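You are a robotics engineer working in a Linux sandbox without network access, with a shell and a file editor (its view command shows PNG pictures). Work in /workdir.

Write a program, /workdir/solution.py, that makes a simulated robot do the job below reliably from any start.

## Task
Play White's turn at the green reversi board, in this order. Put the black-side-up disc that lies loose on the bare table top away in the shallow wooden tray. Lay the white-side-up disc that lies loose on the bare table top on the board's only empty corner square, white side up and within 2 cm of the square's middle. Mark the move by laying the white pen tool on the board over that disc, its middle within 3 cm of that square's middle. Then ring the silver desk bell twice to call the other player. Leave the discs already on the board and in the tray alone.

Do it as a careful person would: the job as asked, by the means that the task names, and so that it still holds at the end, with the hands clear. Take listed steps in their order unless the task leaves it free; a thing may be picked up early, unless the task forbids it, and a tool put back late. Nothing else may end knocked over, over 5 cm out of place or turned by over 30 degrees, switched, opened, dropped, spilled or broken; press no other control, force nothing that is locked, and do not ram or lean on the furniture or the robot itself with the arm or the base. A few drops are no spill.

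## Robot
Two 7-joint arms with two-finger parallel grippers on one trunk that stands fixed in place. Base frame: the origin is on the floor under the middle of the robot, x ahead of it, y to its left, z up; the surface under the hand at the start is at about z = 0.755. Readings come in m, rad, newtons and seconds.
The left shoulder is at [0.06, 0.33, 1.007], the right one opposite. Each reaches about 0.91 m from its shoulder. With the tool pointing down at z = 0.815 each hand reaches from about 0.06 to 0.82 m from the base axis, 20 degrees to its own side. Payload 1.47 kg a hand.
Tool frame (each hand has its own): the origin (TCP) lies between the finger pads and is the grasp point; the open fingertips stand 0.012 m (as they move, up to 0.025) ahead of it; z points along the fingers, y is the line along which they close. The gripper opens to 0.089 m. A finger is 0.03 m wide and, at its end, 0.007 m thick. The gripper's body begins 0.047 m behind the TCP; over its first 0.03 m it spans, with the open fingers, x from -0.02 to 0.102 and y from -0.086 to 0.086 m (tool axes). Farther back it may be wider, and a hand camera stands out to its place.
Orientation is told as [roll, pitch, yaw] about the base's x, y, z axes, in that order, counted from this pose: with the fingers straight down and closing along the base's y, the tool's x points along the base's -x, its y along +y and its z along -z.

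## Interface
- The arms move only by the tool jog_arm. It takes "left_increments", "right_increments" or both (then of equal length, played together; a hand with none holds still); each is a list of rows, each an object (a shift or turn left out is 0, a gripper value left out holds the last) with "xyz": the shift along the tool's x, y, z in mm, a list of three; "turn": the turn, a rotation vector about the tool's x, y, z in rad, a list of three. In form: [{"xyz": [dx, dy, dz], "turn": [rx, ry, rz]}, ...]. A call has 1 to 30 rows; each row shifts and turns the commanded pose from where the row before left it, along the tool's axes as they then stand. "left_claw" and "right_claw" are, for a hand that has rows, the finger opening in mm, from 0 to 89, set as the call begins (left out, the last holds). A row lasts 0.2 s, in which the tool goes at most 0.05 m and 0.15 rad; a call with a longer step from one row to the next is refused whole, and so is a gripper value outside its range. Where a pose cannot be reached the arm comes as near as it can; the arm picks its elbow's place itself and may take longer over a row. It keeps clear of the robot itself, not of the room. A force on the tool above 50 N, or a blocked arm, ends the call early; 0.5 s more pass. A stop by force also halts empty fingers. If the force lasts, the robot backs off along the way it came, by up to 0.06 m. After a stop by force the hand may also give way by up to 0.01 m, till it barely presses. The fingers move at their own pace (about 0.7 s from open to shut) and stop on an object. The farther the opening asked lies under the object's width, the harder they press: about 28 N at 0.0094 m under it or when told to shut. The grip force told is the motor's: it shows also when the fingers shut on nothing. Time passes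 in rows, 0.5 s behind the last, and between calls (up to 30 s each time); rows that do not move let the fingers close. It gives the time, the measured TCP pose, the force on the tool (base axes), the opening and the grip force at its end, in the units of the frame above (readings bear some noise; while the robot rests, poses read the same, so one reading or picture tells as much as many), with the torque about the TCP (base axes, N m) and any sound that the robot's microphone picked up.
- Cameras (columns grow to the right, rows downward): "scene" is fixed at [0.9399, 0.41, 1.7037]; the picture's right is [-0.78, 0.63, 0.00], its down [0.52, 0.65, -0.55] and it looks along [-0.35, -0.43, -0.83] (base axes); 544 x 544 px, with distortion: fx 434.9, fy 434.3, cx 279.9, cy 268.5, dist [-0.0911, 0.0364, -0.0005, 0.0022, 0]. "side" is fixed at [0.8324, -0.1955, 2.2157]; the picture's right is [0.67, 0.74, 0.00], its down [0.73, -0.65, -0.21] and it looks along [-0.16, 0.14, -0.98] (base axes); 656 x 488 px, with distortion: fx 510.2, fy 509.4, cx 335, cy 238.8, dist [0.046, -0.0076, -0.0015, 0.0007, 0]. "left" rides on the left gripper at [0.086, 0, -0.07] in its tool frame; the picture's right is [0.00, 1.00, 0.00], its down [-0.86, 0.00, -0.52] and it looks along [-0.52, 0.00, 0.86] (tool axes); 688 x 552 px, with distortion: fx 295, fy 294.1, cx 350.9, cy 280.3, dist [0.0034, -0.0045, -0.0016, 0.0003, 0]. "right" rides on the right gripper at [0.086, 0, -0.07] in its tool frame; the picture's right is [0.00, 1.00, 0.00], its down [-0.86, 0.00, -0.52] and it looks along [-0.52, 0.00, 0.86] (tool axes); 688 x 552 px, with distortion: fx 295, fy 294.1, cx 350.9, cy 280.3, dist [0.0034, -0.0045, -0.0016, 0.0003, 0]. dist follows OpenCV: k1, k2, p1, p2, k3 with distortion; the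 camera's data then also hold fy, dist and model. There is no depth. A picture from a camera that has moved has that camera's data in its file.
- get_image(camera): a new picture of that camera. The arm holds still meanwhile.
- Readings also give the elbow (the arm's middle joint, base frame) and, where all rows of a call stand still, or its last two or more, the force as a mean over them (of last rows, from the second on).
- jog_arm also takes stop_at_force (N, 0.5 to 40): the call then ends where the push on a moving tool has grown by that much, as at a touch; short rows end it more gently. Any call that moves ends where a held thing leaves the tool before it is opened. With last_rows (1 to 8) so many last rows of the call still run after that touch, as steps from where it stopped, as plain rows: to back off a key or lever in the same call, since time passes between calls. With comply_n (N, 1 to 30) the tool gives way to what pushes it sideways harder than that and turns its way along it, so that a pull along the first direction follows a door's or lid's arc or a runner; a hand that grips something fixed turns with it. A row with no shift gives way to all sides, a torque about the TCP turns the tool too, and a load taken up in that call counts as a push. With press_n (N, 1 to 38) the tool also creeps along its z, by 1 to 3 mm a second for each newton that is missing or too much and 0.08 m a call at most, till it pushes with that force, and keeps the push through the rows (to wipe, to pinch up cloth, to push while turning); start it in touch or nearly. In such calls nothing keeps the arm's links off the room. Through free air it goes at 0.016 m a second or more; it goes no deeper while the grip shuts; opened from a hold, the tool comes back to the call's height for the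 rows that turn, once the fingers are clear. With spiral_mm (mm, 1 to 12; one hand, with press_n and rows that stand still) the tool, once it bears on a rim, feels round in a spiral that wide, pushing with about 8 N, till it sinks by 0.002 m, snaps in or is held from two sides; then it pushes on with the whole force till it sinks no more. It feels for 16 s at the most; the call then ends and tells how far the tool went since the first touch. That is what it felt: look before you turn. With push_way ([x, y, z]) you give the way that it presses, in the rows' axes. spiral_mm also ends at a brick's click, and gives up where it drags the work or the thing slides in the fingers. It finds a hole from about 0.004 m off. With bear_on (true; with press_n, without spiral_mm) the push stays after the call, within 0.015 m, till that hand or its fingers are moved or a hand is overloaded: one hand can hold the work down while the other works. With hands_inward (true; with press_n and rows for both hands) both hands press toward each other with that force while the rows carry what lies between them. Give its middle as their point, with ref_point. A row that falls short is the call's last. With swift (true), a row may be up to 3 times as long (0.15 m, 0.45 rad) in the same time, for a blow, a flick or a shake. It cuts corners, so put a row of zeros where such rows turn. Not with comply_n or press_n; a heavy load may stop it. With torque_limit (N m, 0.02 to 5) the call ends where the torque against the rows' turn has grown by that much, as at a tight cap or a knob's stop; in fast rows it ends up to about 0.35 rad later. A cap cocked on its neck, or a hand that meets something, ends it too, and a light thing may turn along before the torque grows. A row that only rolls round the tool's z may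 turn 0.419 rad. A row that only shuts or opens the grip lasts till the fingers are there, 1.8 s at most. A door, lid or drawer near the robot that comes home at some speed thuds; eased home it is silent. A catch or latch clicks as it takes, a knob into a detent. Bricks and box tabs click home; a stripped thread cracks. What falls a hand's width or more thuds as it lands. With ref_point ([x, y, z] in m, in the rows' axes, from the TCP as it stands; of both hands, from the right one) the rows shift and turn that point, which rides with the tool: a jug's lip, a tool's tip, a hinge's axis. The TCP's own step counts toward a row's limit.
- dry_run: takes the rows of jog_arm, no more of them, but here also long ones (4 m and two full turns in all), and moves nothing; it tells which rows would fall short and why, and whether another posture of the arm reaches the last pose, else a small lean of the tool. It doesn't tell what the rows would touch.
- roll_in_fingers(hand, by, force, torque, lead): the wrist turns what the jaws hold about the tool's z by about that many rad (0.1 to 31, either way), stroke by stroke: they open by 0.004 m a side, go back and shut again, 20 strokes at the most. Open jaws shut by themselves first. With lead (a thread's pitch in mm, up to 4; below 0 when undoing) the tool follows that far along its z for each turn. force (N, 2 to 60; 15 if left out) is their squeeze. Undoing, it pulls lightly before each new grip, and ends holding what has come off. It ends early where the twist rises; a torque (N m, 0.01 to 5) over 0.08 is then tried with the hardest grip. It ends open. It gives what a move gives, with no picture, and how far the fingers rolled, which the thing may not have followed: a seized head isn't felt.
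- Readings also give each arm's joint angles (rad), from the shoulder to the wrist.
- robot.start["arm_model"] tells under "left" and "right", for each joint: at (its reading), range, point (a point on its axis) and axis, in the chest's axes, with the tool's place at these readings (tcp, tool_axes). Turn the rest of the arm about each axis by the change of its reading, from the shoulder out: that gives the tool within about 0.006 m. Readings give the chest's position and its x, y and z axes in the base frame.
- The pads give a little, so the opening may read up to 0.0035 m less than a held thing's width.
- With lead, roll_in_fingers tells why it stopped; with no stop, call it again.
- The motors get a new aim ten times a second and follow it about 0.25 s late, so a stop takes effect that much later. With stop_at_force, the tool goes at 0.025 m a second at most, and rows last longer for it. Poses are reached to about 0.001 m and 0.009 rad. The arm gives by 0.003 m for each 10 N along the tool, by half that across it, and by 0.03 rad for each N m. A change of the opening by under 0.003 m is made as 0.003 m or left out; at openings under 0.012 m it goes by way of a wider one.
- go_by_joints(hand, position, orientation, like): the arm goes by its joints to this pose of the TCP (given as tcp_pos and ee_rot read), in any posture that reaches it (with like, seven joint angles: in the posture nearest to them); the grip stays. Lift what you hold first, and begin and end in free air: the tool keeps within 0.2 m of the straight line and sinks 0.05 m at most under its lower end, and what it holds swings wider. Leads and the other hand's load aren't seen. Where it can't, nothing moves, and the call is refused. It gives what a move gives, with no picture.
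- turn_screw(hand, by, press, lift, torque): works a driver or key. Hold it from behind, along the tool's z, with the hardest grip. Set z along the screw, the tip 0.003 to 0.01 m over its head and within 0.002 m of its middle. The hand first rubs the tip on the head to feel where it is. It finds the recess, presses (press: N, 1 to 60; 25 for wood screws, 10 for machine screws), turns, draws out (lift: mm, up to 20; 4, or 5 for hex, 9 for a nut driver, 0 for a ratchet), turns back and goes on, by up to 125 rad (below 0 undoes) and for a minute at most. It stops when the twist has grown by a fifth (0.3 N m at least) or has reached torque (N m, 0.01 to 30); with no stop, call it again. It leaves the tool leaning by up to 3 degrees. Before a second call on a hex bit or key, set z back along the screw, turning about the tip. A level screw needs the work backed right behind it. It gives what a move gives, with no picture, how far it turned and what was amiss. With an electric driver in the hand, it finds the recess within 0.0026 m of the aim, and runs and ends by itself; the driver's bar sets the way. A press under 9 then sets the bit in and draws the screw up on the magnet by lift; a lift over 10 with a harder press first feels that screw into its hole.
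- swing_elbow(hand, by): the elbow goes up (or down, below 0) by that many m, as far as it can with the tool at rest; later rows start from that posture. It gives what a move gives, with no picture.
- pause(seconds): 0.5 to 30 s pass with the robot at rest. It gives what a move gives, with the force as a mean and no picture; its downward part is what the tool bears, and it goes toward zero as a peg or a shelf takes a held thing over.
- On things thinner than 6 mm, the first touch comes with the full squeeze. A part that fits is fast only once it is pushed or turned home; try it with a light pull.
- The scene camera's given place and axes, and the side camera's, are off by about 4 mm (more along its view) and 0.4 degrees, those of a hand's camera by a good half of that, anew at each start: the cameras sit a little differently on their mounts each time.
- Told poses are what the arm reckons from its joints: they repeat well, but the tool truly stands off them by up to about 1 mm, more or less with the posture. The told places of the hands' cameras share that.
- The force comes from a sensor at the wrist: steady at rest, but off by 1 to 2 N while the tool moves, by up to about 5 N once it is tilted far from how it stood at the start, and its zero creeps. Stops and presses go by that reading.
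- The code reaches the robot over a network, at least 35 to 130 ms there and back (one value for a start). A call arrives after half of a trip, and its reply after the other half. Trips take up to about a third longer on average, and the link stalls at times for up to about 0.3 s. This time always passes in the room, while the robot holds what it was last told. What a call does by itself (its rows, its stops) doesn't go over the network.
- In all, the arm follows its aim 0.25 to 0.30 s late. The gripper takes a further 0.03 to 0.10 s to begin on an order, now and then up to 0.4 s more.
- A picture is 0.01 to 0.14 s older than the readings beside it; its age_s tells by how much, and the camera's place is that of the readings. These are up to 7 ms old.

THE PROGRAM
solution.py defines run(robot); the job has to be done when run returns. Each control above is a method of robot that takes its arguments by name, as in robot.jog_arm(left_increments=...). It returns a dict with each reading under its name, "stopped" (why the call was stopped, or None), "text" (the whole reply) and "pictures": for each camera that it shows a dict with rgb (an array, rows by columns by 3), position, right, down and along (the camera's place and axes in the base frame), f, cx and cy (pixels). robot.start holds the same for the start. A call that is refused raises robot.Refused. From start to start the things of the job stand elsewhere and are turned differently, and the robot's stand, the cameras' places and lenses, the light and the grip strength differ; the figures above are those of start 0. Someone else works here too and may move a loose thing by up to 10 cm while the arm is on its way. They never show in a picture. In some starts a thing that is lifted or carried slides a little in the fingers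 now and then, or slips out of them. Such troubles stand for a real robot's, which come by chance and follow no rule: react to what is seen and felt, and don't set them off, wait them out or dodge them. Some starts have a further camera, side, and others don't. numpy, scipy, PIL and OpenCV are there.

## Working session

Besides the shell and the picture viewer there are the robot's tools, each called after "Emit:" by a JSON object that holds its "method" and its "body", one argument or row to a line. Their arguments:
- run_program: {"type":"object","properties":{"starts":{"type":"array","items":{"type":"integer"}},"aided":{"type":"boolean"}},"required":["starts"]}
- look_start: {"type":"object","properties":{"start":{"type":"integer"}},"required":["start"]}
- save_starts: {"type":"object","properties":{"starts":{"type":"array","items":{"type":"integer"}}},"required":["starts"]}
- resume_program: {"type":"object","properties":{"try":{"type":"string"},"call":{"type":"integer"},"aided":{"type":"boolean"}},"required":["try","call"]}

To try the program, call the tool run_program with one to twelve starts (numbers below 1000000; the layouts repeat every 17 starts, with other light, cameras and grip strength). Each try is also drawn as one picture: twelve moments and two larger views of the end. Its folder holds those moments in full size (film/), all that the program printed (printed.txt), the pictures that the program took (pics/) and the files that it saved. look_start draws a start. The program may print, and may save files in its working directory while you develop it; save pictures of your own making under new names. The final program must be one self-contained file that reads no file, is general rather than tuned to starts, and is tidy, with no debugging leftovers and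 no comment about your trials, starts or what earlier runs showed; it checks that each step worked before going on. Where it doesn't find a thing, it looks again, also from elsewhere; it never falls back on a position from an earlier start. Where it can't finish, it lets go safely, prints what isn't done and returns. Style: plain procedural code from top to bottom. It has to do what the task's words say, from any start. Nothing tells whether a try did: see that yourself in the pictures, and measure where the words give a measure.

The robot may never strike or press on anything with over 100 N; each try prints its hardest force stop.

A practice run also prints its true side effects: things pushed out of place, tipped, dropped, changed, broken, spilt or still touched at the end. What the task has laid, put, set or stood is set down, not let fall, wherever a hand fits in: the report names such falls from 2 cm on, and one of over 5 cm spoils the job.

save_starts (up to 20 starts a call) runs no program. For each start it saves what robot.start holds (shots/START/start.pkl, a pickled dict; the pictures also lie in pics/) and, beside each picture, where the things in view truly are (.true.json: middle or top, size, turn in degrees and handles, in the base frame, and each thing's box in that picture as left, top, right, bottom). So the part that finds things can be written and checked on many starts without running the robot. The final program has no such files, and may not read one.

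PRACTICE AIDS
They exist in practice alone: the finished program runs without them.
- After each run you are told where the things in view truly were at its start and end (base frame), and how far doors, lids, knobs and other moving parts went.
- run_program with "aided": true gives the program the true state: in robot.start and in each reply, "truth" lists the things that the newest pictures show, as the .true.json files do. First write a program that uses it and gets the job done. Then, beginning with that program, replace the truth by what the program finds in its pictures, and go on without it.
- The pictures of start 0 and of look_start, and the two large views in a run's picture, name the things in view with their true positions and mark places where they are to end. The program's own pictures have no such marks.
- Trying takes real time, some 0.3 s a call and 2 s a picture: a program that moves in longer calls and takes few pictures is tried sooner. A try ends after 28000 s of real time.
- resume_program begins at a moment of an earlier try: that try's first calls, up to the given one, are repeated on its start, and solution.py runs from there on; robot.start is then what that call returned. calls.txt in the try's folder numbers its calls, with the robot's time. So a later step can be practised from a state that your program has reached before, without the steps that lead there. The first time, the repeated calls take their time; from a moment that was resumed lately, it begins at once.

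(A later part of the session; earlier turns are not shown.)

```bash
cd /workdir; ls; ls dev runs | head -80; cat dev/aided.py
```

```text
dev
m0.png
m1.png
m2.png
pics
runs
shots
solution.py
start0
summ.py
v.png
dev:
aided.py
data.py
geo.py
lib0.py
t_board.py
vision.py

runs:
002_start0
003_start0
004_start0
005_start0
006_start0
006_start14
007_start1
007_start10
007_start11
007_start13
007_start2
007_start3
007_start4
007_start5
007_start6
007_start7
007_start8
007_start9
import numpy as np, pickle
from scipy.spatial.transform import Rotation as Rot
R0=np.diag([-1.,1,-1]); UP=np.array([0,0,1.])
SH={'left':np.array([0.06,0.33,1.007]),'right':np.array([0.06,-0.33,1.007])}
S={}
def print(*a):
    with open('log.txt','a') as f: f.write(' '.join(map(str,a))+'\n')
def tip(w): return np.interp(w,[0,.02,.03,.045,.055,.07,.089],[.0247,.0254,.025,.0238,.0222,.0187,.0124])
def axes(yaw,lean=(0,0,0)): return Rot.from_rotvec(lean).as_matrix()@Rot.from_euler('z',yaw).as_matrix()@R0
def tcp(h): return np.array(S['r'][h+'_tcp_pos'])
def meas(h): return Rot.from_euler('xyz',S['r'][h+'_ee_rot']).as_matrix()@R0
def note(r,tag,h):
    S['r']=r
    ex=[l for l in r['text'].split('\n') if not l.startswith(('left','right','chest','clock'))]
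    print(f"{r['clock']:6.1f} {tag} {h} {r[h+'_tcp_pos']} w={r[h+'_width']} g={r[h+'_grip_force']} F={r[h+'_ft_force']} q7={r[h+'_joint angles'][6]}",[e[:150] for e in ex])
def az(h,p): return np.arctan2(p[1]-SH[h][1],p[0]-SH[h][0])
def pick_yaw(h,p,yaw,period=np.pi):
    a=S['aim'][h]; s=1 if h=='left' else -1
    q=S['r'][h+'_joint angles'][6]
    best=None
    for k in range(-6,7):
        y=yaw+k*period
        q7=q+s*((y-a['yaw'])-(az(h,p)-az(h,a['pos'])))
        c=abs(y-a['yaw'])+100*max(0,abs(q7)-2.7)
        if best is None or c<best[0]: best=(c,y)
    return best[1]
def move(h,p,yaw=None,lean=(0,0,0),claw=None,step=0.04,tag='move',**kw):
    a=S['aim'][h]; p=np.array(p,float); lean=np.array(lean,float)
    if yaw is None: yaw=a['yaw']
    n=max(1,int(np.ceil(max(np.linalg.norm(p-a['pos'])/step,(abs(yaw-a['yaw'])+np.linalg.norm(lean-a['lean']))/0.135))))
    rows=[]; P=a['pos']; R=a['R']
    for i in range(1,n+1):
        t=i/n; Pn=a['pos']+t*(p-a['pos']); Rn=axes(a['yaw']+t*(yaw-a['yaw']),a['lean']+t*(lean-a['lean']))
        rows.append({'xyz':(R.T@(Pn-P)*1000).tolist(),'turn':Rot.from_matrix(R.T@Rn).as_rotvec().tolist()}); P,R=Pn,Rn
    for i in range(0,n,30):
        k={h+'_increments':rows[i:i+30]}
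        if claw is not None: k[h+'_claw']=claw*1000
        r=S['robot'].jog_arm(**k,**kw); note(r,tag,h)
        if r['stopped']: break
    if r['stopped'] or np.linalg.norm(tcp(h)-p)>0.003:
        R=meas(h); y=np.arctan2(-R[0,1],R[1,1]); y+=2*np.pi*np.round((yaw-y)/2/np.pi)
        if not r['stopped']: print('   SHORT',np.round(tcp(h)-p,4))
        S['aim'][h]={'pos':tcp(h),'yaw':y,'lean':lean,'R':R}
    else: S['aim'][h]={'pos':p+0.3*(tcp(h)-p),'yaw':yaw,'lean':lean,'R':R}
    return r
def grip(h,w):
    r=S['robot'].jog_arm(**{h+'_increments':[{}],h+'_claw':w*1000}); note(r,'grip',h); return r[h+'_width']
def snap(c,tag):
    r=S['robot'].get_image(camera=c); S['n']+=1
    pickle.dump({'pic':r['pictures'][c],'truth':r['truth'],'reading':{k:v for k,v in S['r'].items() if k not in('pictures','truth','arm_model')},'cam':c},open(f"p{S['n']:02d}_{tag}_{c}.pkl",'wb'))
    S['truth']=r['truth']
    for i,nm in((0,'black'),(2,'white'),(4,'pen')):
        t=r['truth'][i]; old=S['was'].get(nm); c=np.array(t['centre'])
        if old is None or np.linalg.norm(old-c)>0.0015: print('      truth',nm,t['centre'],'yaw',t['yaw'],'tilt',t['tilt'],'rel L',np.round(c-tcp('left'),3),'rel R',np.round(c-tcp('right'),3))
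        S['was'][nm]=c
    return r['truth']
def back(yaw): return -np.array([np.cos(yaw),np.sin(yaw),0])
def look(h,p,yaw,height,off,tag,claw=None):
    q=np.array(p)+back(yaw)*(off-0.086)+UP*(height-0.07)
    if tcp(h)[2]<0.83 and np.linalg.norm((q-tcp(h))[:2])>0.03: move(h,[*tcp(h)[:2],0.84])
    move(h,q,yaw,claw=claw,tag='look'); return snap(h,tag)
ZT=0.7244
def pick(h,idx,tag,w,yawf):
    for att in range(5):
        t=S['truth'][idx]; p=np.array(t['centre']); yaw=pick_yaw(h,p,yawf(t))
        t=look(h,p,yaw,0.2,0.03,tag+'_high',0.089)[idx]
        if np.linalg.norm(np.array(t['centre'])-p)>0.01: print('   MOVED before high look'); continue
        z0=t['foot_top_z'][0]
        if idx==4:
            a=np.radians(t['yaw']); p=p+Rot.from_euler('z',a).apply([-0.008,-0.0045,0])
        move(h,[*p[:2],z0+0.05],yaw,claw=w+0.018)
        t2=snap(h,tag+'_low')[idx]
        if np.linalg.norm(np.array(t['centre'])-t2['centre'])>0.003: print('   MOVED before low look'); continue
        move(h,[*p[:2],z0+0.018],step=0.003,stop_at_force=3,tag='touch')
        zt=tcp(h)[2]-tip(S['r'][h+'_width'])
        move(h,[*p[:2],zt+tip(w)+0.001])
        got=grip(h,0)
        r=move(h,[*p[:2],zt+tip(w)+0.016],tag='lift')
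        snap(h,tag+'_held')
        if abs(S['r'][h+'_width']-w)<0.005 and not r['stopped']: return True
        print('   NOT HELD'); move(h,tcp(h)+UP*0.04,claw=0.06)
    return False
def holding(h,w): return abs(S['r'][h+'_width']-w)<0.005
def carry_place(h,idx,tag,w,goal,yaw,zc):
    r=move(h,[*tcp(h)[:2],zc],tag='rise')
    if not r['stopped']: r=move(h,[*goal[:2],zc],yaw,tag='carry')
    if r['stopped'] or not holding(h,w):
        print('   LOST'); snap(h,tag+'_lost'); note(S['robot'].pause(seconds=1.0),'pause',h); snap('scene',tag+'_lost'); move(h,tcp(h)+UP*0.04,claw=0.06); return False
    t=snap(h,tag+'_over')[idx]
    off=np.array(t['centre'])-tcp(h); q=goal-off
    r=move(h,[*q[:2],zc])
    r=move(h,[*q[:2],goal[2]+0.018],step=0.003,stop_at_force=3,tag='down')
    if not holding(h,w): print('   LOST going down')
    grip(h,w+0.005)
    move(h,tcp(h)+UP*0.03)
    look(h,goal,yaw,0.18,0.03,tag+'_done',0.089)
    return True
def run(robot):
    S.update(robot=robot,r=robot.start,n=0,was={},truth=robot.start['truth'],aim={})
    for h in SH: S['aim'][h]={'pos':tcp(h),'yaw':0.,'lean':np.zeros(3),'R':meas(h)}
    T=S['truth']; tray=np.array(T[1]['top']); sq=np.array(T[3]['top']); bell=np.array(T[6]['centre'])
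    move('right',[0.38,-0.33,0.98])
    yt=pick_yaw('left',tray,0.)
    look('left',tray,yt,0.2,0.01,'tray',0.089)
    for k in range(4):
        if pick('left',0,'black',0.034,lambda t:yt) and carry_place('left',0,'black',0.034,tray+[0.0215,0,0],pick_yaw('left',tray,0.),0.742+0.025+0.012): break
    move('left',[0.38,0.35,0.98])
    yc=pick_yaw('right',sq,0.)
    look('right',sq+[0.04,-0.04,0],yc,0.24,0.03,'corner',0.089)
    for k in range(4):
        if pick('right',2,'white',0.034,lambda t:yc) and carry_place('right',2,'white',0.034,sq+[0,-0.003,0],pick_yaw('right',sq,0.),0.784+0.025+0.012): break
    for k in range(4):
        if pick('right',4,'pen',0.011,lambda t:np.radians(t['yaw'])) and carry_place('right',4,'pen',0.011,sq+[0,0,0.0064],pick_yaw('right',sq,0.),0.784+0.025+0.012): break
    move('right',[0.38,-0.33,0.98])
    a=az('left',bell); d=np.array([np.cos(a),np.sin(a),0]); dist=np.linalg.norm((bell-SH['left'])[:2])
    yb=pick_yaw('left',bell,a+np.pi,2*np.pi)
    base=np.array([*bell[:2],ZT])
    look('left',base-d*max(0,dist-0.77),yb,0.24,0.0,'bell',0.089)
    tilt=max(0,(dist-0.69)/0.24); lean=np.cross(d,UP)*tilt
    zt=axes(yb,lean)[:,2]
    move('left',bell+UP*0.05-zt*0.025,yb,lean,claw=0)
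    snap('left','bell_low')
    move('left',bell+UP*0.018-zt*0.025,yb,lean)
    for k in range(2):
        move('left',bell-UP*0.008-zt*0.025,yb,lean,step=0.002,stop_at_force=4,tag='press')
        move('left',bell+UP*0.018-zt*0.025,yb,lean)
    move('left',bell+UP*0.08-zt*0.025,yb,lean)
    move('left',[0.38,0.35,0.98])
    snap('scene','end')
```

```bash
cd /workdir; cat dev/vision.py; cat dev/data.py dev/geo.py dev/t_board.py
```

```text
"""Plays White's turn at the reversi board: discs, pen tool, desk bell."""
import cv2
import numpy as np
from scipy import ndimage, optimize
from scipy.spatial.transform import Rotation

# Sizes of the things, in metres.
DISC_RADIUS, DISC_THICK = 0.017, 0.0064
SQUARE = 0.042
FELT_HALF, WELL_HALF, BOARD_HALF, STAND_HALF = 0.171, 0.173, 0.196, 0.264
RIM_OVER_FELT, FELT_OVER_STAND, FELT_OVER_TABLE = 0.006, 0.0225, 0.0535
TRAY_HALF, TRAY_INNER_HALF = np.array([0.080, 0.0475]), np.array([0.073, 0.043])
TRAY_HEIGHT, TRAY_FLOOR = 0.018, 0.005
PEN_HALF_LENGTH, PEN_WIDTH, PEN_THICK = 0.0675, 0.0125, 0.0114
BELL_RADIUS, BELL_DOME, BELL_HEIGHT = 0.0425, 0.045, 0.063

UP = np.array([0.0, 0.0, 1.0])
WORKSPACE_MIDDLE, WORKSPACE_HALF = np.array([0.57, 0.0]), np.array([0.45, 0.66])


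# ---------------------------------------------------------------- geometry

def heading(angle):
    """Level unit vector(s) at this angle from the base's x."""
    return np.stack([np.cos(angle), np.sin(angle), np.zeros_like(angle)], -1)


def about_z(angle):
    return Rotation.from_euler('z', angle).as_matrix()


def at_height(point, z):
    return np.array([point[0], point[1], z])


def apart(a, b):
    """Distance between two points, seen from above."""
    return float(np.hypot(a[0] - b[0], a[1] - b[1]))


def local(thing, points):
    """Points in the axes of a thing that has a middle and a yaw."""
    return (points - thing['middle']) @ about_z(thing['yaw'])


def grid(middle, z, half, step, yaw=0.0):
    """Level lattice of points round a middle."""
    half = np.broadcast_to(half, 2)
    a, b = np.meshgrid(*[np.arange(-round(h / step), round(h / step) + 1) * step for h in half],
                       indexing='ij')
    return at_height(middle, z) + a[..., None] * heading(yaw) + b[..., None] * heading(yaw + np.pi / 2)


def circle(radius, count):
    """Outline of a circle: points and outward normals."""
    normals = heading(np.arange(count) * 2 * np.pi / count)
    return radius * normals, normals


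def rectangle(half, counts, span):
    """Outline of a rectangle, over that share of each side: points and outward normals."""
    points, normals = [], []
    for axis in (0, 1):
        for sign in (-1, 1):
            for share in ((np.arange(counts[axis]) + 0.5) / counts[axis] * 2 - 1) * span:
                normals.append(sign * np.eye(3)[axis])
                points.append(normals[-1] * half[axis] + np.eye(3)[1 - axis] * share * half[1 - axis])
    return np.array(points), np.array(normals)


# ---------------------------------------------------------------- pictures

def project(view, points):
    """Columns and rows at which a camera sees points; far off the picture if it doesn't."""
    ray = points - view['position']
    depth = np.maximum(ray @ view['along'], 1e-3)
    x = np.clip(ray @ view['right'] / depth, -1.6, 1.6)
    y = np.clip(ray @ view['down'] / depth, -1.6, 1.6)
    k1, k2, p1, p2, k3 = view.get('dist', np.zeros(5))
    r2 = x * x + y * y
    gain = 1 + np.clip(r2 * (k1 + r2 * (k2 + r2 * k3)), -0.25, 0.25)
    column = view['cx'] + view['f'] * (x * gain + 2 * p1 * x * y + p2 * (r2 + 2 * x * x))
    row = view['cy'] + view.get('fy', view['f']) * (y * gain + p1 * (r2 + 2 * y * y) + 2 * p2 * x * y)
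    return column, row


def make_view(picture, hidden=()):
    """A picture with the colour measures that the finders use; `hidden` bodies are blanked."""
    view = dict(picture)
    for key in ('position', 'right', 'down', 'along'):
        view[key] = np.array(picture[key], float)
    rgb = cv2.GaussianBlur(np.asarray(picture['rgb'], np.float32), (0, 0), 0.7)
    blank = np.zeros(rgb.shape[:2], np.uint8)
    for corners in hidden:
        pixels = np.stack(project(view, corners), -1).round().astype(np.int32)
        cv2.fillConvexPoly(blank, cv2.convexHull(pixels), 1)
    rgb[blank > 0] = np.nan
    red, green, blue = np.moveaxis(np.log(rgb + 12), -1, 0)
    view['pale'] = blue - red
    view['felt'] = green - red - np.maximum(blue - green, 0)
    view['white'] = rgb[..., 2] / 255
    view['black'] = 1 - rgb[..., 0] / 255
    view['bright'] = rgb[..., 1] / 255
    return view


def sample(view, measure, points):
    """A colour measure at points in space; NaN where they are out of sight."""
    column, row = (np.atleast_2d(c).astype(np.float32) for c in project(view, points))
    values = cv2.remap(np.ascontiguousarray(view[measure]), column, row, cv2.INTER_LINEAR,
                       borderMode=cv2.BORDER_CONSTANT, borderValue=np.nan)
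    return values.reshape(points.shape[:-1])


def typical(values, share=0.5):
    """Quantile of the values that were in sight."""
    values = values[np.isfinite(values)]
    return float(np.quantile(values, share)) if values.size else np.nan


def shifted(top, offsets, step):
    """For each offset, what a top view shows that far from each of its cells."""
    cells = np.round(offsets[:, :2] / step).astype(int)
    pad = np.abs(cells).max()
    padded = np.pad(top, pad, constant_values=np.nan)
    rows, columns = top.shape
    return np.stack([padded[pad + i:pad + i + rows, pad + j:pad + j + columns] for i, j in cells])


def contrast(top, step, outline, inward, outward, share, yaw=0.0):
    """How much higher a top view is inside an outline than outside; that share may be weaker."""
    points, normals = (part @ about_z(yaw).T for part in outline)
    steps = shifted(top, points - inward * normals, step) - shifted(top, points + outward * normals, step)
    rank = int(share * len(points))
    return np.partition(np.nan_to_num(steps, nan=-1.0), rank, axis=0)[rank]


def peaks(score, step, least, count):
    """Cells of the highest local maxima of a score map."""
    best = (score == ndimage.maximum_filter(score, int(0.03 / step) | 1)) & (score > least)
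    cells = np.argwhere(best)
    return [tuple(cell) for cell in cells[np.argsort(-score[best])][:count]]


def fit_outline(view, image, outline, heights, middle, yaw, reach, free_height=True):
    """Slides an upright body's outline onto the edges at which `image` falls outward.

    `heights` are those of the body's lower and upper edge over `middle`. Gives the middle,
    the yaw and the share of the outline that lies on a clear edge.
    """
    view = dict(view, edge=image)
    middle = np.array(middle, float)
    pixel = np.linalg.norm(middle - view['position']) / view['f']
    for reach in np.maximum(reach * np.array([1, 0.7, 0.45, 0.3, 0.2]), 3 * pixel):
        arms, normals = (part @ about_z(yaw).T for part in outline)
        points = middle + arms
        outward = ((points - view['position']) * normals).sum(1)
        points[:, 2] += np.where(outward < 0, *heights)
        steps = np.arange(-reach - 3 * pixel, reach + 3 * pixel, pixel / 4)
        profiles = sample(view, 'edge', points[:, None] + steps[:, None] * normals[:, None])
        falls = np.nan_to_num(-4 * ndimage.gaussian_filter1d(profiles, 2.5, axis=1, order=1))
        falls[:, np.abs(steps) > reach] = 0
        gaps, strength = steps[falls.argmax(1)], falls.max(1)
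        clear = strength > max(0.25 * np.quantile(strength, 0.6), 0.005)
        depth = view['position'][2] - middle[2]
        rates = np.column_stack([normals[:, :2], np.cross(arms, normals)[:, 2] / 0.1,
                                 outward / depth * free_height])
        weights = clear.astype(float)
        for spread in np.geomspace(reach, max(reach / 6, 0.5 * pixel), 6):
            change = np.linalg.solve(rates.T @ (weights[:, None] * rates) + 1e-3 * np.eye(4),
                                     rates.T @ (weights * gaps))
            misses = gaps - rates @ change
            weights = clear / (1 + (misses / spread) ** 2) ** 2
        if abs(change[3]) > 0.3 * depth:
            return middle, yaw, 0.0
        middle += change[[0, 1, 3]]
        yaw += change[2] / 0.1
    return middle, yaw, float(np.mean(clear & (np.abs(misses) < 1.3 * pixel)))


# ---------------------------------------------------------------- the board

def felt_rectangle(view, z):
    """The green field as a view shows it on the level z: middle, yaw and side lengths."""
    step = 0.003
    points = grid(WORKSPACE_MIDDLE + [0.15, 0], z, WORKSPACE_HALF + [0.15, 0.1], step)
    green = ndimage.binary_opening(sample(view, 'felt', points) > 0.4, np.ones((2, 2)))
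    labels, count = ndimage.label(ndimage.binary_dilation(green, np.ones((11, 11))))
    if not count:
        return None
    largest = 1 + np.argmax(ndimage.sum(green, labels, np.arange(1, count + 1)))
    cloud = points[green & (labels == largest)][:, :2].astype(np.float32)
    middle, sides, degrees = cv2.minAreaRect(cloud)
    return at_height(middle, z), np.radians(degrees), np.array(sides) + step


def square_middles(board):
    return grid(board['middle'], board['middle'][2], 3.5 * SQUARE, SQUARE / 2, board['yaw'])[::2, ::2]


def empty_squares(view, board):
    """For each square, the share of its middle that shows green."""
    spots = np.vstack([circle(0.005, 4)[0], circle(0.010, 8)[0]]) + DISC_THICK / 2 * UP
    felt = sample(view, 'felt', square_middles(board).reshape(-1, 1, 3) + spots)
    return (felt > 0.4).mean(1).reshape(8, 8)


def spot_board(view, z):
    """The board, if a view shows all of it and one empty corner; its x and y lead to that corner."""
    for _ in range(3):
        found = felt_rectangle(view, z)
        if found is None or not 0.24 < found[2].mean() < 0.46:
            return None
        middle, yaw, sides = found
        middle = view['position'] + (middle - view['position']) * 2 * FELT_HALF / sides.mean()
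        z = middle[2]
    board = {'middle': middle, 'yaw': yaw, 'skew': abs(sides[0] - sides[1])}
    rim = sample(view, 'bright', middle + rectangle([0.184] * 2, (12, 12), 0.9)[0] @ about_z(yaw).T)
    if board['skew'] > 0.025 or np.mean(rim < 0.35) < 0.7:
        return None
    empty = empty_squares(view, board)
    corners = np.array([empty[7, 7], empty[0, 7], empty[0, 0], empty[7, 0]])
    if np.sort(corners)[-1] < 0.7 or np.sort(corners)[-2] > 0.5:
        return None
    board['yaw'] += np.argmax(corners) * np.pi / 2
    board['empty'] = empty_squares(view, board) > 0.6
    return board


def measure_board(view, board):
    """The board anew, from the lines of its grid in a close view."""
    pixel = (view['position'][2] - board['middle'][2]) / view['f']
    green = np.nan_to_num(view['felt']) > 0.4
    ridge = cv2.morphologyEx(np.nan_to_num(view['bright']), cv2.MORPH_BLACKHAT, np.ones((7, 7)))
    ridge *= ndimage.binary_erosion(green, iterations=2)
    across, along = np.meshgrid(np.arange(-1, 4) * SQUARE, np.arange(-0.04, 4 * SQUARE, 0.003))
    lines = np.column_stack([across.ravel(), along.ravel(), np.zeros(along.size)])
    lines = np.vstack([lines, lines[:, [1, 0, 2]]])
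    pivot = np.array([2.5 * SQUARE, 2.5 * SQUARE, 0])
    start = board['middle'] + about_z(board['yaw']) @ pivot
    ray = (view['position'] - start) / (view['position'][2] - start[2])

    def pose(change):
        yaw = board['yaw'] + change[3] / 0.1
        middle = start + [change[0], change[1], 0] + change[2] * 2 * ray - about_z(yaw) @ pivot
        return dict(board, middle=middle, yaw=yaw)

    def misfit(change):
        trial = pose(change)
        return -np.nan_to_num(sample(view, 'lines', trial['middle'] + lines @ about_z(trial['yaw']).T)).mean()

    view = dict(view, lines=cv2.GaussianBlur(ridge, (0, 0), 0.002 / pixel))
    shifts = np.arange(-0.018, 0.0181, 0.003)
    best = min(([x, y, z, 0.0] for x in shifts for y in shifts for z in shifts[::3] / 1.5), key=misfit)
    for blur in (0.002, 0.0007):
        view['lines'] = cv2.GaussianBlur(ridge, (0, 0), blur / pixel)
        simplex = np.vstack([best, best + blur * np.eye(4)])
        best = optimize.minimize(misfit, best, method='Nelder-Mead',
                                 options={'initial_simplex': simplex, 'xatol': 5e-5, 'fatol': 1}).x
    sharp = misfit(best) < 2 * misfit(best + [0.006, 0.006, 0, 0]) < 0
    board = pose(best)
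    beyond = np.array([[0.181, 0.147, 0], [0.147, 0.181, 0], [0.181, 0.105, 0], [0.105, 0.181, 0]])
    rim = sample(view, 'felt', board['middle'] + beyond @ about_z(board['yaw']).T)
    if not sharp or not np.all(rim < 0.4) or empty_squares(view, board)[7, 7] < 0.7:
        return None
    return board


# ---------------------------------------------------------------- rough finding

def table_colour(view, z):
    """The 'pale' and 'black' measures of the bare table top: the commonest warm, light colour."""
    points = grid(WORKSPACE_MIDDLE, z, WORKSPACE_HALF, 0.01)
    pale, black, felt = (sample(view, key, points) for key in ('pale', 'black', 'felt'))
    light = (black < 0.55) & (felt < 0.25)
    if light.sum() < 50:
        return None
    return pale, black, light


def disc_score(view, points, step, colour):
    """How much each cell looks like the middle of a disc with that side up (1: clearly)."""
    points = points + 0.7 * DISC_THICK * UP
    edge = circle(DISC_RADIUS, 16)
    if colour == 'black':
        return contrast(sample(view, 'black', points), step, edge, 0.006, 0.008, 0.2) / 0.3
    pale = contrast(sample(view, 'pale', points), step, edge, 0.006, 0.008, 0.2) / 0.12
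    white = contrast(sample(view, 'white', points), step, edge, 0.006, 0.008, 0.2) / 0.08
    return np.minimum(pale, white)


def pen_score(view, points, step):
    """How much each cell looks like the middle of the pen's white body, and at what yaw."""
    points = points + 0.7 * PEN_THICK * UP
    pale, white = sample(view, 'pale', points), sample(view, 'white', points)
    top = np.minimum(pale - typical(pale), 0.5) + (white - typical(white))
    sides = rectangle([0.047, 0.0], (0, 6), 1.0)
    ends = rectangle([0.040, 0.0], (1, 0), 0.0)
    yaws = np.arange(24) * np.pi / 24
    scores = np.stack([np.minimum(contrast(top, step, sides, 0.0, 0.018, 0.1, yaw),
                                  contrast(top, step, ends, 0.0, 0.040, 0.0, yaw)) for yaw in yaws])
    return scores.max(0) / 0.2, yaws[scores.argmax(0)]


def tray_score(view, points, step):
    """How much each cell looks like the middle of the tray, and at what yaw."""
    top = -sample(view, 'pale', points + 0.6 * TRAY_HEIGHT * UP)
    edge = rectangle(TRAY_HALF, (4, 6), 0.85)
    yaws = np.arange(18) * np.pi / 18
    scores = np.stack([contrast(top, step, edge, 0.009, 0.016, 0.15, yaw) for yaw in yaws])
    return scores.max(0) / 0.25, yaws[scores.argmax(0)]


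def bell_score(view, points, step):
    """How much each cell looks like the bell's foot: a black arc on wood, a silver dome above."""
    black = sample(view, 'black', points + 0.005 * UP)
    pale = sample(view, 'pale', points)
    base, _ = circle(BELL_RADIUS - 0.004, 24)
    around, _ = circle(BELL_RADIUS + 0.014, 24)
    arc = shifted(ndimage.maximum_filter(black, 3), base, step) - shifted(black, around, step)
    arc = np.sort(np.nan_to_num(arc), axis=0)[10] / 0.25
    wood = np.sort(np.nan_to_num(shifted(pale, around, step), nan=1.0), axis=0)[14]
    spots = np.vstack([circle(0.008, 4)[0], circle(0.017, 8)[0]])
    dome = np.nan_to_num(shifted(sample(view, 'pale', points + BELL_DOME * UP), spots, step), nan=-9.0)
    shine = np.nan_to_num(shifted(sample(view, 'bright', points + BELL_DOME * UP), spots, step))
    silver = (np.sort(dome, axis=0)[2] - wood) / 0.15
    return np.minimum(np.minimum(arc, silver), (np.median(shine, axis=0) - 0.15) / 0.15)


def spot(kind, views, middle, z, half, allowed=None, count=4):
    """Likely places of a thing on the level z, by the votes of the views, the best first."""
    step = 0.005 if kind == 'tray' else 0.003
    points = grid(middle, z, half, step)
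    votes = np.zeros(points.shape[:2])
    yaws, strongest = np.zeros_like(votes), np.zeros_like(votes)
    for view in views:
        if kind == 'pen':
            score, yaw = pen_score(view, points, step)
        elif kind == 'tray':
            score, yaw = tray_score(view, points, step)
        elif kind == 'bell':
            score, yaw = bell_score(view, points, step), 0.0
        else:
            score, yaw = disc_score(view, points, step, kind), 0.0
        score = np.tanh(np.maximum(score, 0))
        votes += ndimage.gaussian_filter(ndimage.maximum_filter(score, int(0.015 / step)), 1) + 0.2 * score
        yaws, strongest = np.where(score > strongest, yaw, yaws), np.maximum(score, strongest)
    if allowed is not None:
        votes *= allowed(points)
    return [{'middle': points[cell], 'yaw': yaws[cell], 'votes': votes[cell]}
            for cell in peaks(votes, step, 0.35, count)]
import pickle, json, glob, numpy as np, os, re
def starts(): return sorted(int(os.path.basename(p)) for p in glob.glob('/workdir/shots/*'))
def load(s):
    d=pickle.load(open(f'/workdir/shots/{s}/start.pkl','rb'))
    t=json.load(open(f'/workdir/shots/{s}/pics/000_scene.true.json'))['things']
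    return d,truth(t)
def truth(t):
    g=lambda i:np.array(t[i].get('centre',t[i].get('top')))
    return dict(black=g(0),tray=g(1),white=g(2),square=g(3),pen=g(4),board=g(5),bell=g(6),pen_yaw=np.radians(t[4]['yaw']),tilt=[t[i].get('tilt') for i in (0,2,4)],raw=t)
def hand(tag,runs='00[67]_*'):
    for f in sorted(glob.glob(f'/workdir/runs/{runs}/p*_{tag}_*.pkl')):
        d=pickle.load(open(f,'rb'))
        if not re.fullmatch(r'p\d+_'+tag.replace('*','.*')+r'_(left|right|scene)\.pkl',os.path.basename(f)): continue
        yield f[14:],d['pic'],truth(d['truth']),d
import numpy as np, cv2
def project(pic,P):
    d=np.asarray(P)-pic['position']; z=d@pic['along']; x=d@pic['right']/z; y=d@pic['down']/z
    k1,k2,p1,p2,k3=pic['dist']; r=x*x+y*y; s=1+r*(k1+r*(k2+r*k3))
    return pic['cx']+pic['f']*(x*s+2*p1*x*y+p2*(r+2*x*x)), pic['cy']+pic['fy']*(y*s+p1*(r+2*y*y)+2*p2*x*y)
def ortho(pic,c,hx,hy,res,grid=0.01):
    X,Y=np.meshgrid(c[0]+np.arange(-hx,hx,res),c[1]+np.arange(-hy,hy,res),indexing='ij')
    u,v=project(pic,np.dstack([X,Y,0*X+c[2]]))
    im=cv2.remap(pic['rgb'],u.astype('f4'),v.astype('f4'),cv2.INTER_CUBIC)
    if grid:
        for a in np.arange(-20,21)*grid:
            for b in np.arange(-20,21)*grid:
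                cv2.circle(im,(int(round((b+hy)/res)),int(round((a+hx)/res))),2 if a or b else 4,(255,0,0),-1)
    return im
def sheet(tiles,n,name='/workdir/v.png'):
    H=max(t.shape[0] for t in tiles); W=max(t.shape[1] for t in tiles)
    tiles=[np.pad(t,((0,H-t.shape[0]),(0,W-t.shape[1]),(0,0))) for t in tiles]
    while len(tiles)%n: tiles.append(0*tiles[0])
    cv2.imwrite(name,np.vstack([np.hstack(tiles[i:i+n]) for i in range(0,len(tiles),n)])[...,::-1])
import sys,time; sys.path.insert(0,'/workdir/dev')
from data import *; from vision import *
import collections
cnt=collections.Counter(); E=collections.defaultdict(list)
for s in starts():
    d,t=load(s)
    for c,p in d['pictures'].items():
        v=make_view(p); b=spot_board(v,0.77)
        if b is None:
            cnt[c]+=1
            if c in('scene','side'): print(s,c,'none',felt_rectangle(v,0.778))
            continue
        e=square_middles(b)[7,7]-t['square']; E[c].append(np.r_[e,(b['yaw']-np.pi/2+np.pi)%(2*np.pi)-np.pi,b['skew']])
        if np.abs(e).max()>0.02 : print(s,c,e.round(3),b['skew'].round(3),b['empty'].sum())
print(cnt)
for c in E: a=np.array(E[c]); print(c,len(a),a.mean(0).round(4),a.std(0).round(4),np.abs(a).max(0).round(4))
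```

View /workdir/start0/pics/000_scene.png

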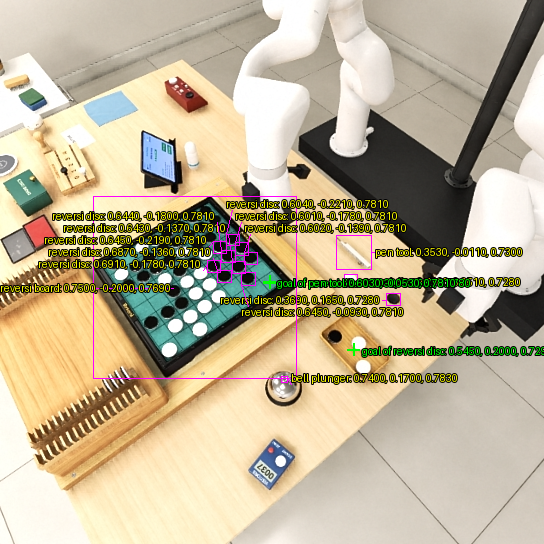

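View /workdir/start0/pics/000_side.png

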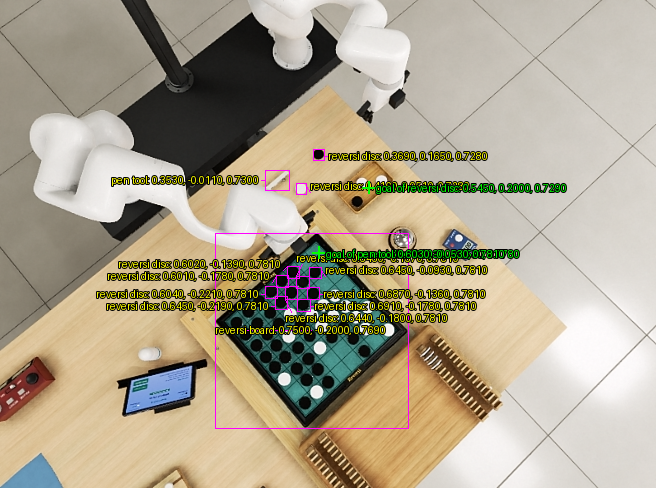

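View /workdir/start0/pics/000_right.png

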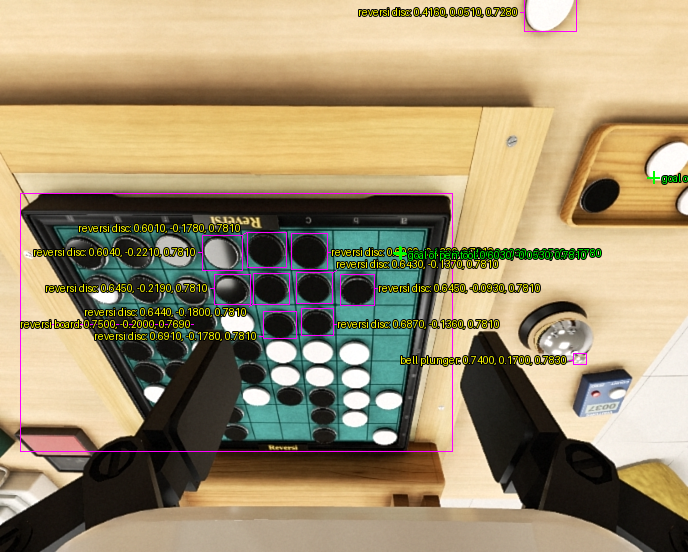

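```bash
cd /workdir; ls runs/007_start1 runs/007_start1/pics | head -80; cat runs/007_start1/log.txt | cut -c1-170 | head -90
```

```text
runs/007_start1:
calls.txt
film
film.png
log.txt
p01_tray_left.pkl
p02_black_high_left.pkl
p03_black_low_left.pkl
p04_black_held_left.pkl
p05_black_over_left.pkl
p06_black_done_left.pkl
p07_corner_right.pkl
p08_white_high_right.pkl
p09_white_low_right.pkl
p10_white_held_right.pkl
p11_white_over_right.pkl
p12_white_done_right.pkl
p13_pen_high_right.pkl
p14_pen_low_right.pkl
p15_pen_held_right.pkl
p16_pen_over_right.pkl
p17_pen_done_right.pkl
p18_bell_left.pkl
p19_bell_low_left.pkl
p20_end_scene.pkl
pics
printed.txt
solution.py

runs/007_start1/pics:
000_left.json
000_left.png
000_right.json
000_right.png
000_scene.json
000_scene.png
000_side.json
000_side.png
003_left.json
003_left.png
006_left.json
006_left.png
008_left.json
008_left.png
014_left.json
014_left.png
017_left.json
017_left.png
026_left.json
026_left.png
030_right.json
030_right.png
032_right.json
032_right.png
034_right.json
034_right.png
040_right.json
040_right.png
044_right.json
044_right.png
051_right.json
051_right.png
053_right.json
053_right.png
056_right.json
056_right.png
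062_right.json
062_right.png
065_right.json
065_right.png
072_right.json
072_right.png
077_left.json
077_left.png
079_left.json
079_left.png
089_scene.json
089_scene.png
   1.8 move right [0.38, -0.3298, 0.98] w=0.0888 g=0.0 F=[0.2, -0.2, -0.1] q7=-2.859 []
   4.7 look left [0.6205, 0.2014, 0.8593] w=0.0888 g=0.0 F=[-0.2, -0.2, 0.2] q7=-2.503 []
      truth black [0.371, 0.164, 0.728] yaw 162.0 tilt 0 rel L [-0.25  -0.037 -0.131] rel R [-0.009  0.494 -0.252]
      truth white [0.395, 0.056, 0.728] yaw 80.0 tilt 0 rel L [-0.226 -0.145 -0.131] rel R [ 0.015  0.386 -0.252]
      truth pen [0.333, -0.013, 0.73] yaw -90.0 tilt 0 rel L [-0.288 -0.214 -0.129] rel R [-0.047  0.317 -0.25 ]
   7.1 look left [0.4271, 0.1639, 0.8585] w=0.0888 g=0.1 F=[-0.1, -0.2, 0.2] q7=-2.405 []
   8.4 move left [0.3712, 0.1641, 0.7755] w=0.0521 g=0.0 F=[0.0, -0.5, 0.3] q7=-2.342 []
  11.3 touch left [0.3711, 0.1638, 0.7469] w=0.0521 g=0.1 F=[-0.5, 0.1, 1.0] q7=-2.176 ["stopped in row 11 (left hand): the force on the tool changed by as much as was as
  12.1 move left [0.3712, 0.1637, 0.7502] w=0.0521 g=0.1 F=[-0.3, 0.0, -0.1] q7=-2.19 []
  13.9 grip left [0.3712, 0.1637, 0.7501] w=0.0344 g=28.0 F=[-0.3, -0.2, 0.0] q7=-2.19 []
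  14.8 lift left [0.3709, 0.1643, 0.765] w=0.0344 g=28.0 F=[-0.1, -0.2, -0.1] q7=-2.272 []
      truth black [0.371, 0.164, 0.743] yaw 162.0 tilt 0 rel L [ 0.    -0.    -0.022] rel R [-0.009  0.494 -0.237]
  15.7 rise left [0.3709, 0.1647, 0.779] w=0.0344 g=28.0 F=[0.1, -0.1, -0.4] q7=-2.361 []
  18.1 carry left [0.5659, 0.1994, 0.7789] w=0.0344 g=27.4 F=[-0.2, -0.2, 0.0] q7=-2.429 []
      truth black [0.566, 0.2, 0.757] yaw 162.0 tilt 0 rel L [ 0.     0.001 -0.022] rel R [ 0.186  0.53  -0.223]
  19.0 move left [0.5659, 0.1994, 0.7789] w=0.0344 g=27.8 F=[-0.2, -0.1, 0.1] q7=-2.429 []
  21.6 down left [0.565, 0.1986, 0.7549] w=0.0344 g=27.3 F=[0.0, 0.0, 0.7] q7=-2.391 ["stopped in row 10 (left hand): the force on the tool changed by as much as was aske
  22.6 grip left [0.5649, 0.1986, 0.7548] w=0.0392 g=0.1 F=[0.1, -0.2, 0.1] q7=-2.391 []
  23.5 move left [0.5659, 0.1992, 0.785] w=0.0392 g=0.0 F=[0.4, 0.0, 0.2] q7=-2.426 []
  24.6 move left [0.5663, 0.2003, 0.8399] w=0.0392 g=0.1 F=[0.3, -0.3, 0.0] q7=-2.503 []
  25.6 look left [0.6227, 0.1997, 0.8385] w=0.0888 g=0.0 F=[0.3, -0.2, 0.0] q7=-2.532 []
      truth black [0.565, 0.199, 0.733] yaw 162.0 tilt 0 rel L [-0.058 -0.001 -0.106] rel R [ 0.185  0.529 -0.247]
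  28.1 move left [0.3801, 0.3505, 0.979] w=0.0888 g=0.1 F=[-0.1, 0.1, 0.5] q7=-2.693 []
  30.9 look right [0.6989, -0.0926, 0.9477] w=0.0888 g=0.0 F=[-0.3, -0.2, -0.2] q7=-2.897 []
  33.2 look right [0.4508, 0.0562, 0.8591] w=0.0888 g=0.0 F=[-0.3, -0.2, 0.0] q7=-2.489 []
  34.4 move right [0.3944, 0.0562, 0.774] w=0.0521 g=0.1 F=[-0.4, -0.5, -0.1] q7=-2.459 []
  37.3 touch right [0.3949, 0.0569, 0.7472] w=0.0521 g=0.0 F=[0.2, -0.5, 0.0] q7=-2.492 ["stopped in row 11 (right hand): the force on the tool changed by as much as was 
  38.1 move right [0.3953, 0.0556, 0.7502] w=0.0521 g=0.1 F=[-0.1, -0.6, -0.1] q7=-2.491 []
  39.9 grip right [0.3952, 0.0556, 0.75] w=0.0344 g=27.7 F=[0.1, -0.3, -0.2] q7=-2.491 []
  40.7 lift right [0.3946, 0.0556, 0.7645] w=0.0344 g=27.9 F=[0.3, -0.2, 0.0] q7=-2.475 []
      truth white [0.394, 0.055, 0.742] yaw 80.0 tilt 0 rel L [ 0.014 -0.296 -0.237] rel R [-0.001 -0.001 -0.022]
  41.8 rise right [0.3947, 0.0552, 0.821] w=0.0344 g=27.9 F=[0.0, -0.3, 0.3] q7=-2.417 []
  47.2 carry right [0.6031, -0.056, 0.8214] w=0.0344 g=27.1 F=[0.3, 0.0, 0.1] q7=0.049 []
      truth white [0.603, -0.056, 0.799] yaw -100.0 tilt 0 rel L [ 0.223 -0.407 -0.18 ] rel R [-0.     0.    -0.022]
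  48.0 move right [0.6029, -0.0558, 0.8214] w=0.0344 g=27.3 F=[0.2, -0.1, 0.2] q7=0.049 []
  50.2 down right [0.6037, -0.0565, 0.8036] w=0.0344 g=27.5 F=[0.3, -0.1, 0.5] q7=0.04 ["stopped in row 8 (right hand): the force on the tool changed by as much as was as
  51.4 grip right [0.6032, -0.0559, 0.8034] w=0.0392 g=0.1 F=[0.1, -0.3, -0.3] q7=0.04 []
  52.2 move right [0.6025, -0.0561, 0.8338] w=0.0392 g=0.0 F=[0.0, -0.4, 0.1] q7=0.063 []
  53.4 look right [0.547, -0.0556, 0.8873] w=0.0888 g=0.1 F=[0.2, -0.3, 0.0] q7=0.126 []
      truth white [0.604, -0.056, 0.781] yaw -100.0 tilt 0 rel L [ 0.224 -0.407 -0.198] rel R [ 0.057 -0.    -0.106]
  56.5 look right [0.3329, 0.0436, 0.8603] w=0.0888 g=0.0 F=[-0.1, -0.4, -0.1] q7=1.902 []
  57.7 move right [0.3282, -0.0041, 0.7736] w=0.0288 g=0.0 F=[0.0, -0.4, 0.2] q7=1.723 []
  60.4 touch right [0.329, -0.0039, 0.7496] w=0.0288 g=0.0 F=[0.2, -0.1, 0.6] q7=1.689 ["stopped in row 11 (right hand): the force on the tool changed by as much as was a
  61.2 move right [0.3282, -0.0053, 0.7505] w=0.0288 g=0.1 F=[0.2, -0.2, -0.2] q7=1.689 []
  62.2 grip right [0.328, -0.0054, 0.7504] w=0.0123 g=28.2 F=[0.0, -0.1, -0.1] q7=1.688 []
  63.1 lift right [0.3278, -0.0057, 0.765] w=0.0123 g=27.7 F=[-0.2, -0.3, -0.6] q7=1.712 []
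      truth pen [0.332, -0.014, 0.745] yaw -90.0 tilt 0 rel L [-0.048 -0.365 -0.234] rel R [ 0.004 -0.008 -0.02 ]
  64.1 rise right [0.3271, -0.006, 0.8211] w=0.0123 g=28.4 F=[0.0, -0.4, 0.2] q7=1.798 []
  67.2 carry right [0.6018, -0.0538, 0.8208] w=0.0123 g=28.2 F=[0.0, -0.1, -0.5] q7=0.07 []
      truth pen [0.61, -0.05, 0.801] yaw 0.0 tilt 0 rel L [ 0.23  -0.401 -0.178] rel R [ 0.008  0.004 -0.02 ]
  68.1 move right [0.5946, -0.0571, 0.8217] w=0.0123 g=27.8 F=[0.0, 0.1, 0.1] q7=0.065 []
  69.9 down right [0.5948, -0.0573, 0.8102] w=0.0123 g=27.2 F=[0.4, -0.2, 1.1] q7=0.059 ["stopped in row 6 (right hand): the force on the tool changed by as much as was a
  70.9 grip right [0.5947, -0.0574, 0.8102] w=0.0157 g=0.0 F=[0.1, -0.7, 0.2] q7=0.059 []
  71.7 move right [0.5946, -0.0569, 0.8404] w=0.0157 g=0.2 F=[0.4, -0.2, 0.2] q7=0.084 []
  72.7 look right [0.5464, -0.0544, 0.8943] w=0.0885 g=0.0 F=[0.0, -0.4, 0.0] q7=0.141 []
      truth pen [0.603, -0.054, 0.79] yaw 0.0 tilt 1 rel L [ 0.223 -0.405 -0.189] rel R [ 0.057  0.    -0.104]
  75.2 move right [0.3814, -0.3304, 0.9793] w=0.0885 g=0.1 F=[0.1, -0.1, 0.0] q7=-0.384 []
  80.4 look left [0.656, 0.1891, 0.8936] w=0.0888 g=0.0 F=[0.2, -0.1, -0.1] q7=-0.339 []
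  81.9 move left [0.7392, 0.1694, 0.858] w=0.0 g=19.1 F=[-0.1, -0.2, 0.0] q7=-0.258 []
  82.9 move left [0.7384, 0.1706, 0.8254] w=0.0 g=19.8 F=[-0.4, 0.2, -0.6] q7=-0.271 []
  86.0 press left [0.7391, 0.17, 0.8062] w=0.0 g=22.3 F=[0.5, 0.1, 1.4] q7=-0.274 ['heard: click', "stopped in row 13 (left hand): the force on the tool changed by as muc
  86.8 move left [0.7384, 0.17, 0.8248] w=0.0 g=19.6 F=[-0.1, 0.0, -0.3] q7=-0.269 []
  89.9 press left [0.7388, 0.1701, 0.8066] w=0.0 g=22.0 F=[0.4, -0.2, 1.4] q7=-0.272 ['heard: click', "stopped in row 12 (left hand): the force on the tool changed by as 
  90.7 move left [0.7381, 0.1705, 0.825] w=0.0 g=19.8 F=[0.3, 0.2, 0.0] q7=-0.267 []
  91.9 move left [0.7386, 0.1704, 0.8883] w=0.0 g=19.7 F=[-0.1, 0.2, 0.2] q7=-0.232 []
  95.5 move left [0.3802, 0.3488, 0.9795] w=0.0 g=19.1 F=[0.2, -0.2, 0.0] q7=0.188 []
```

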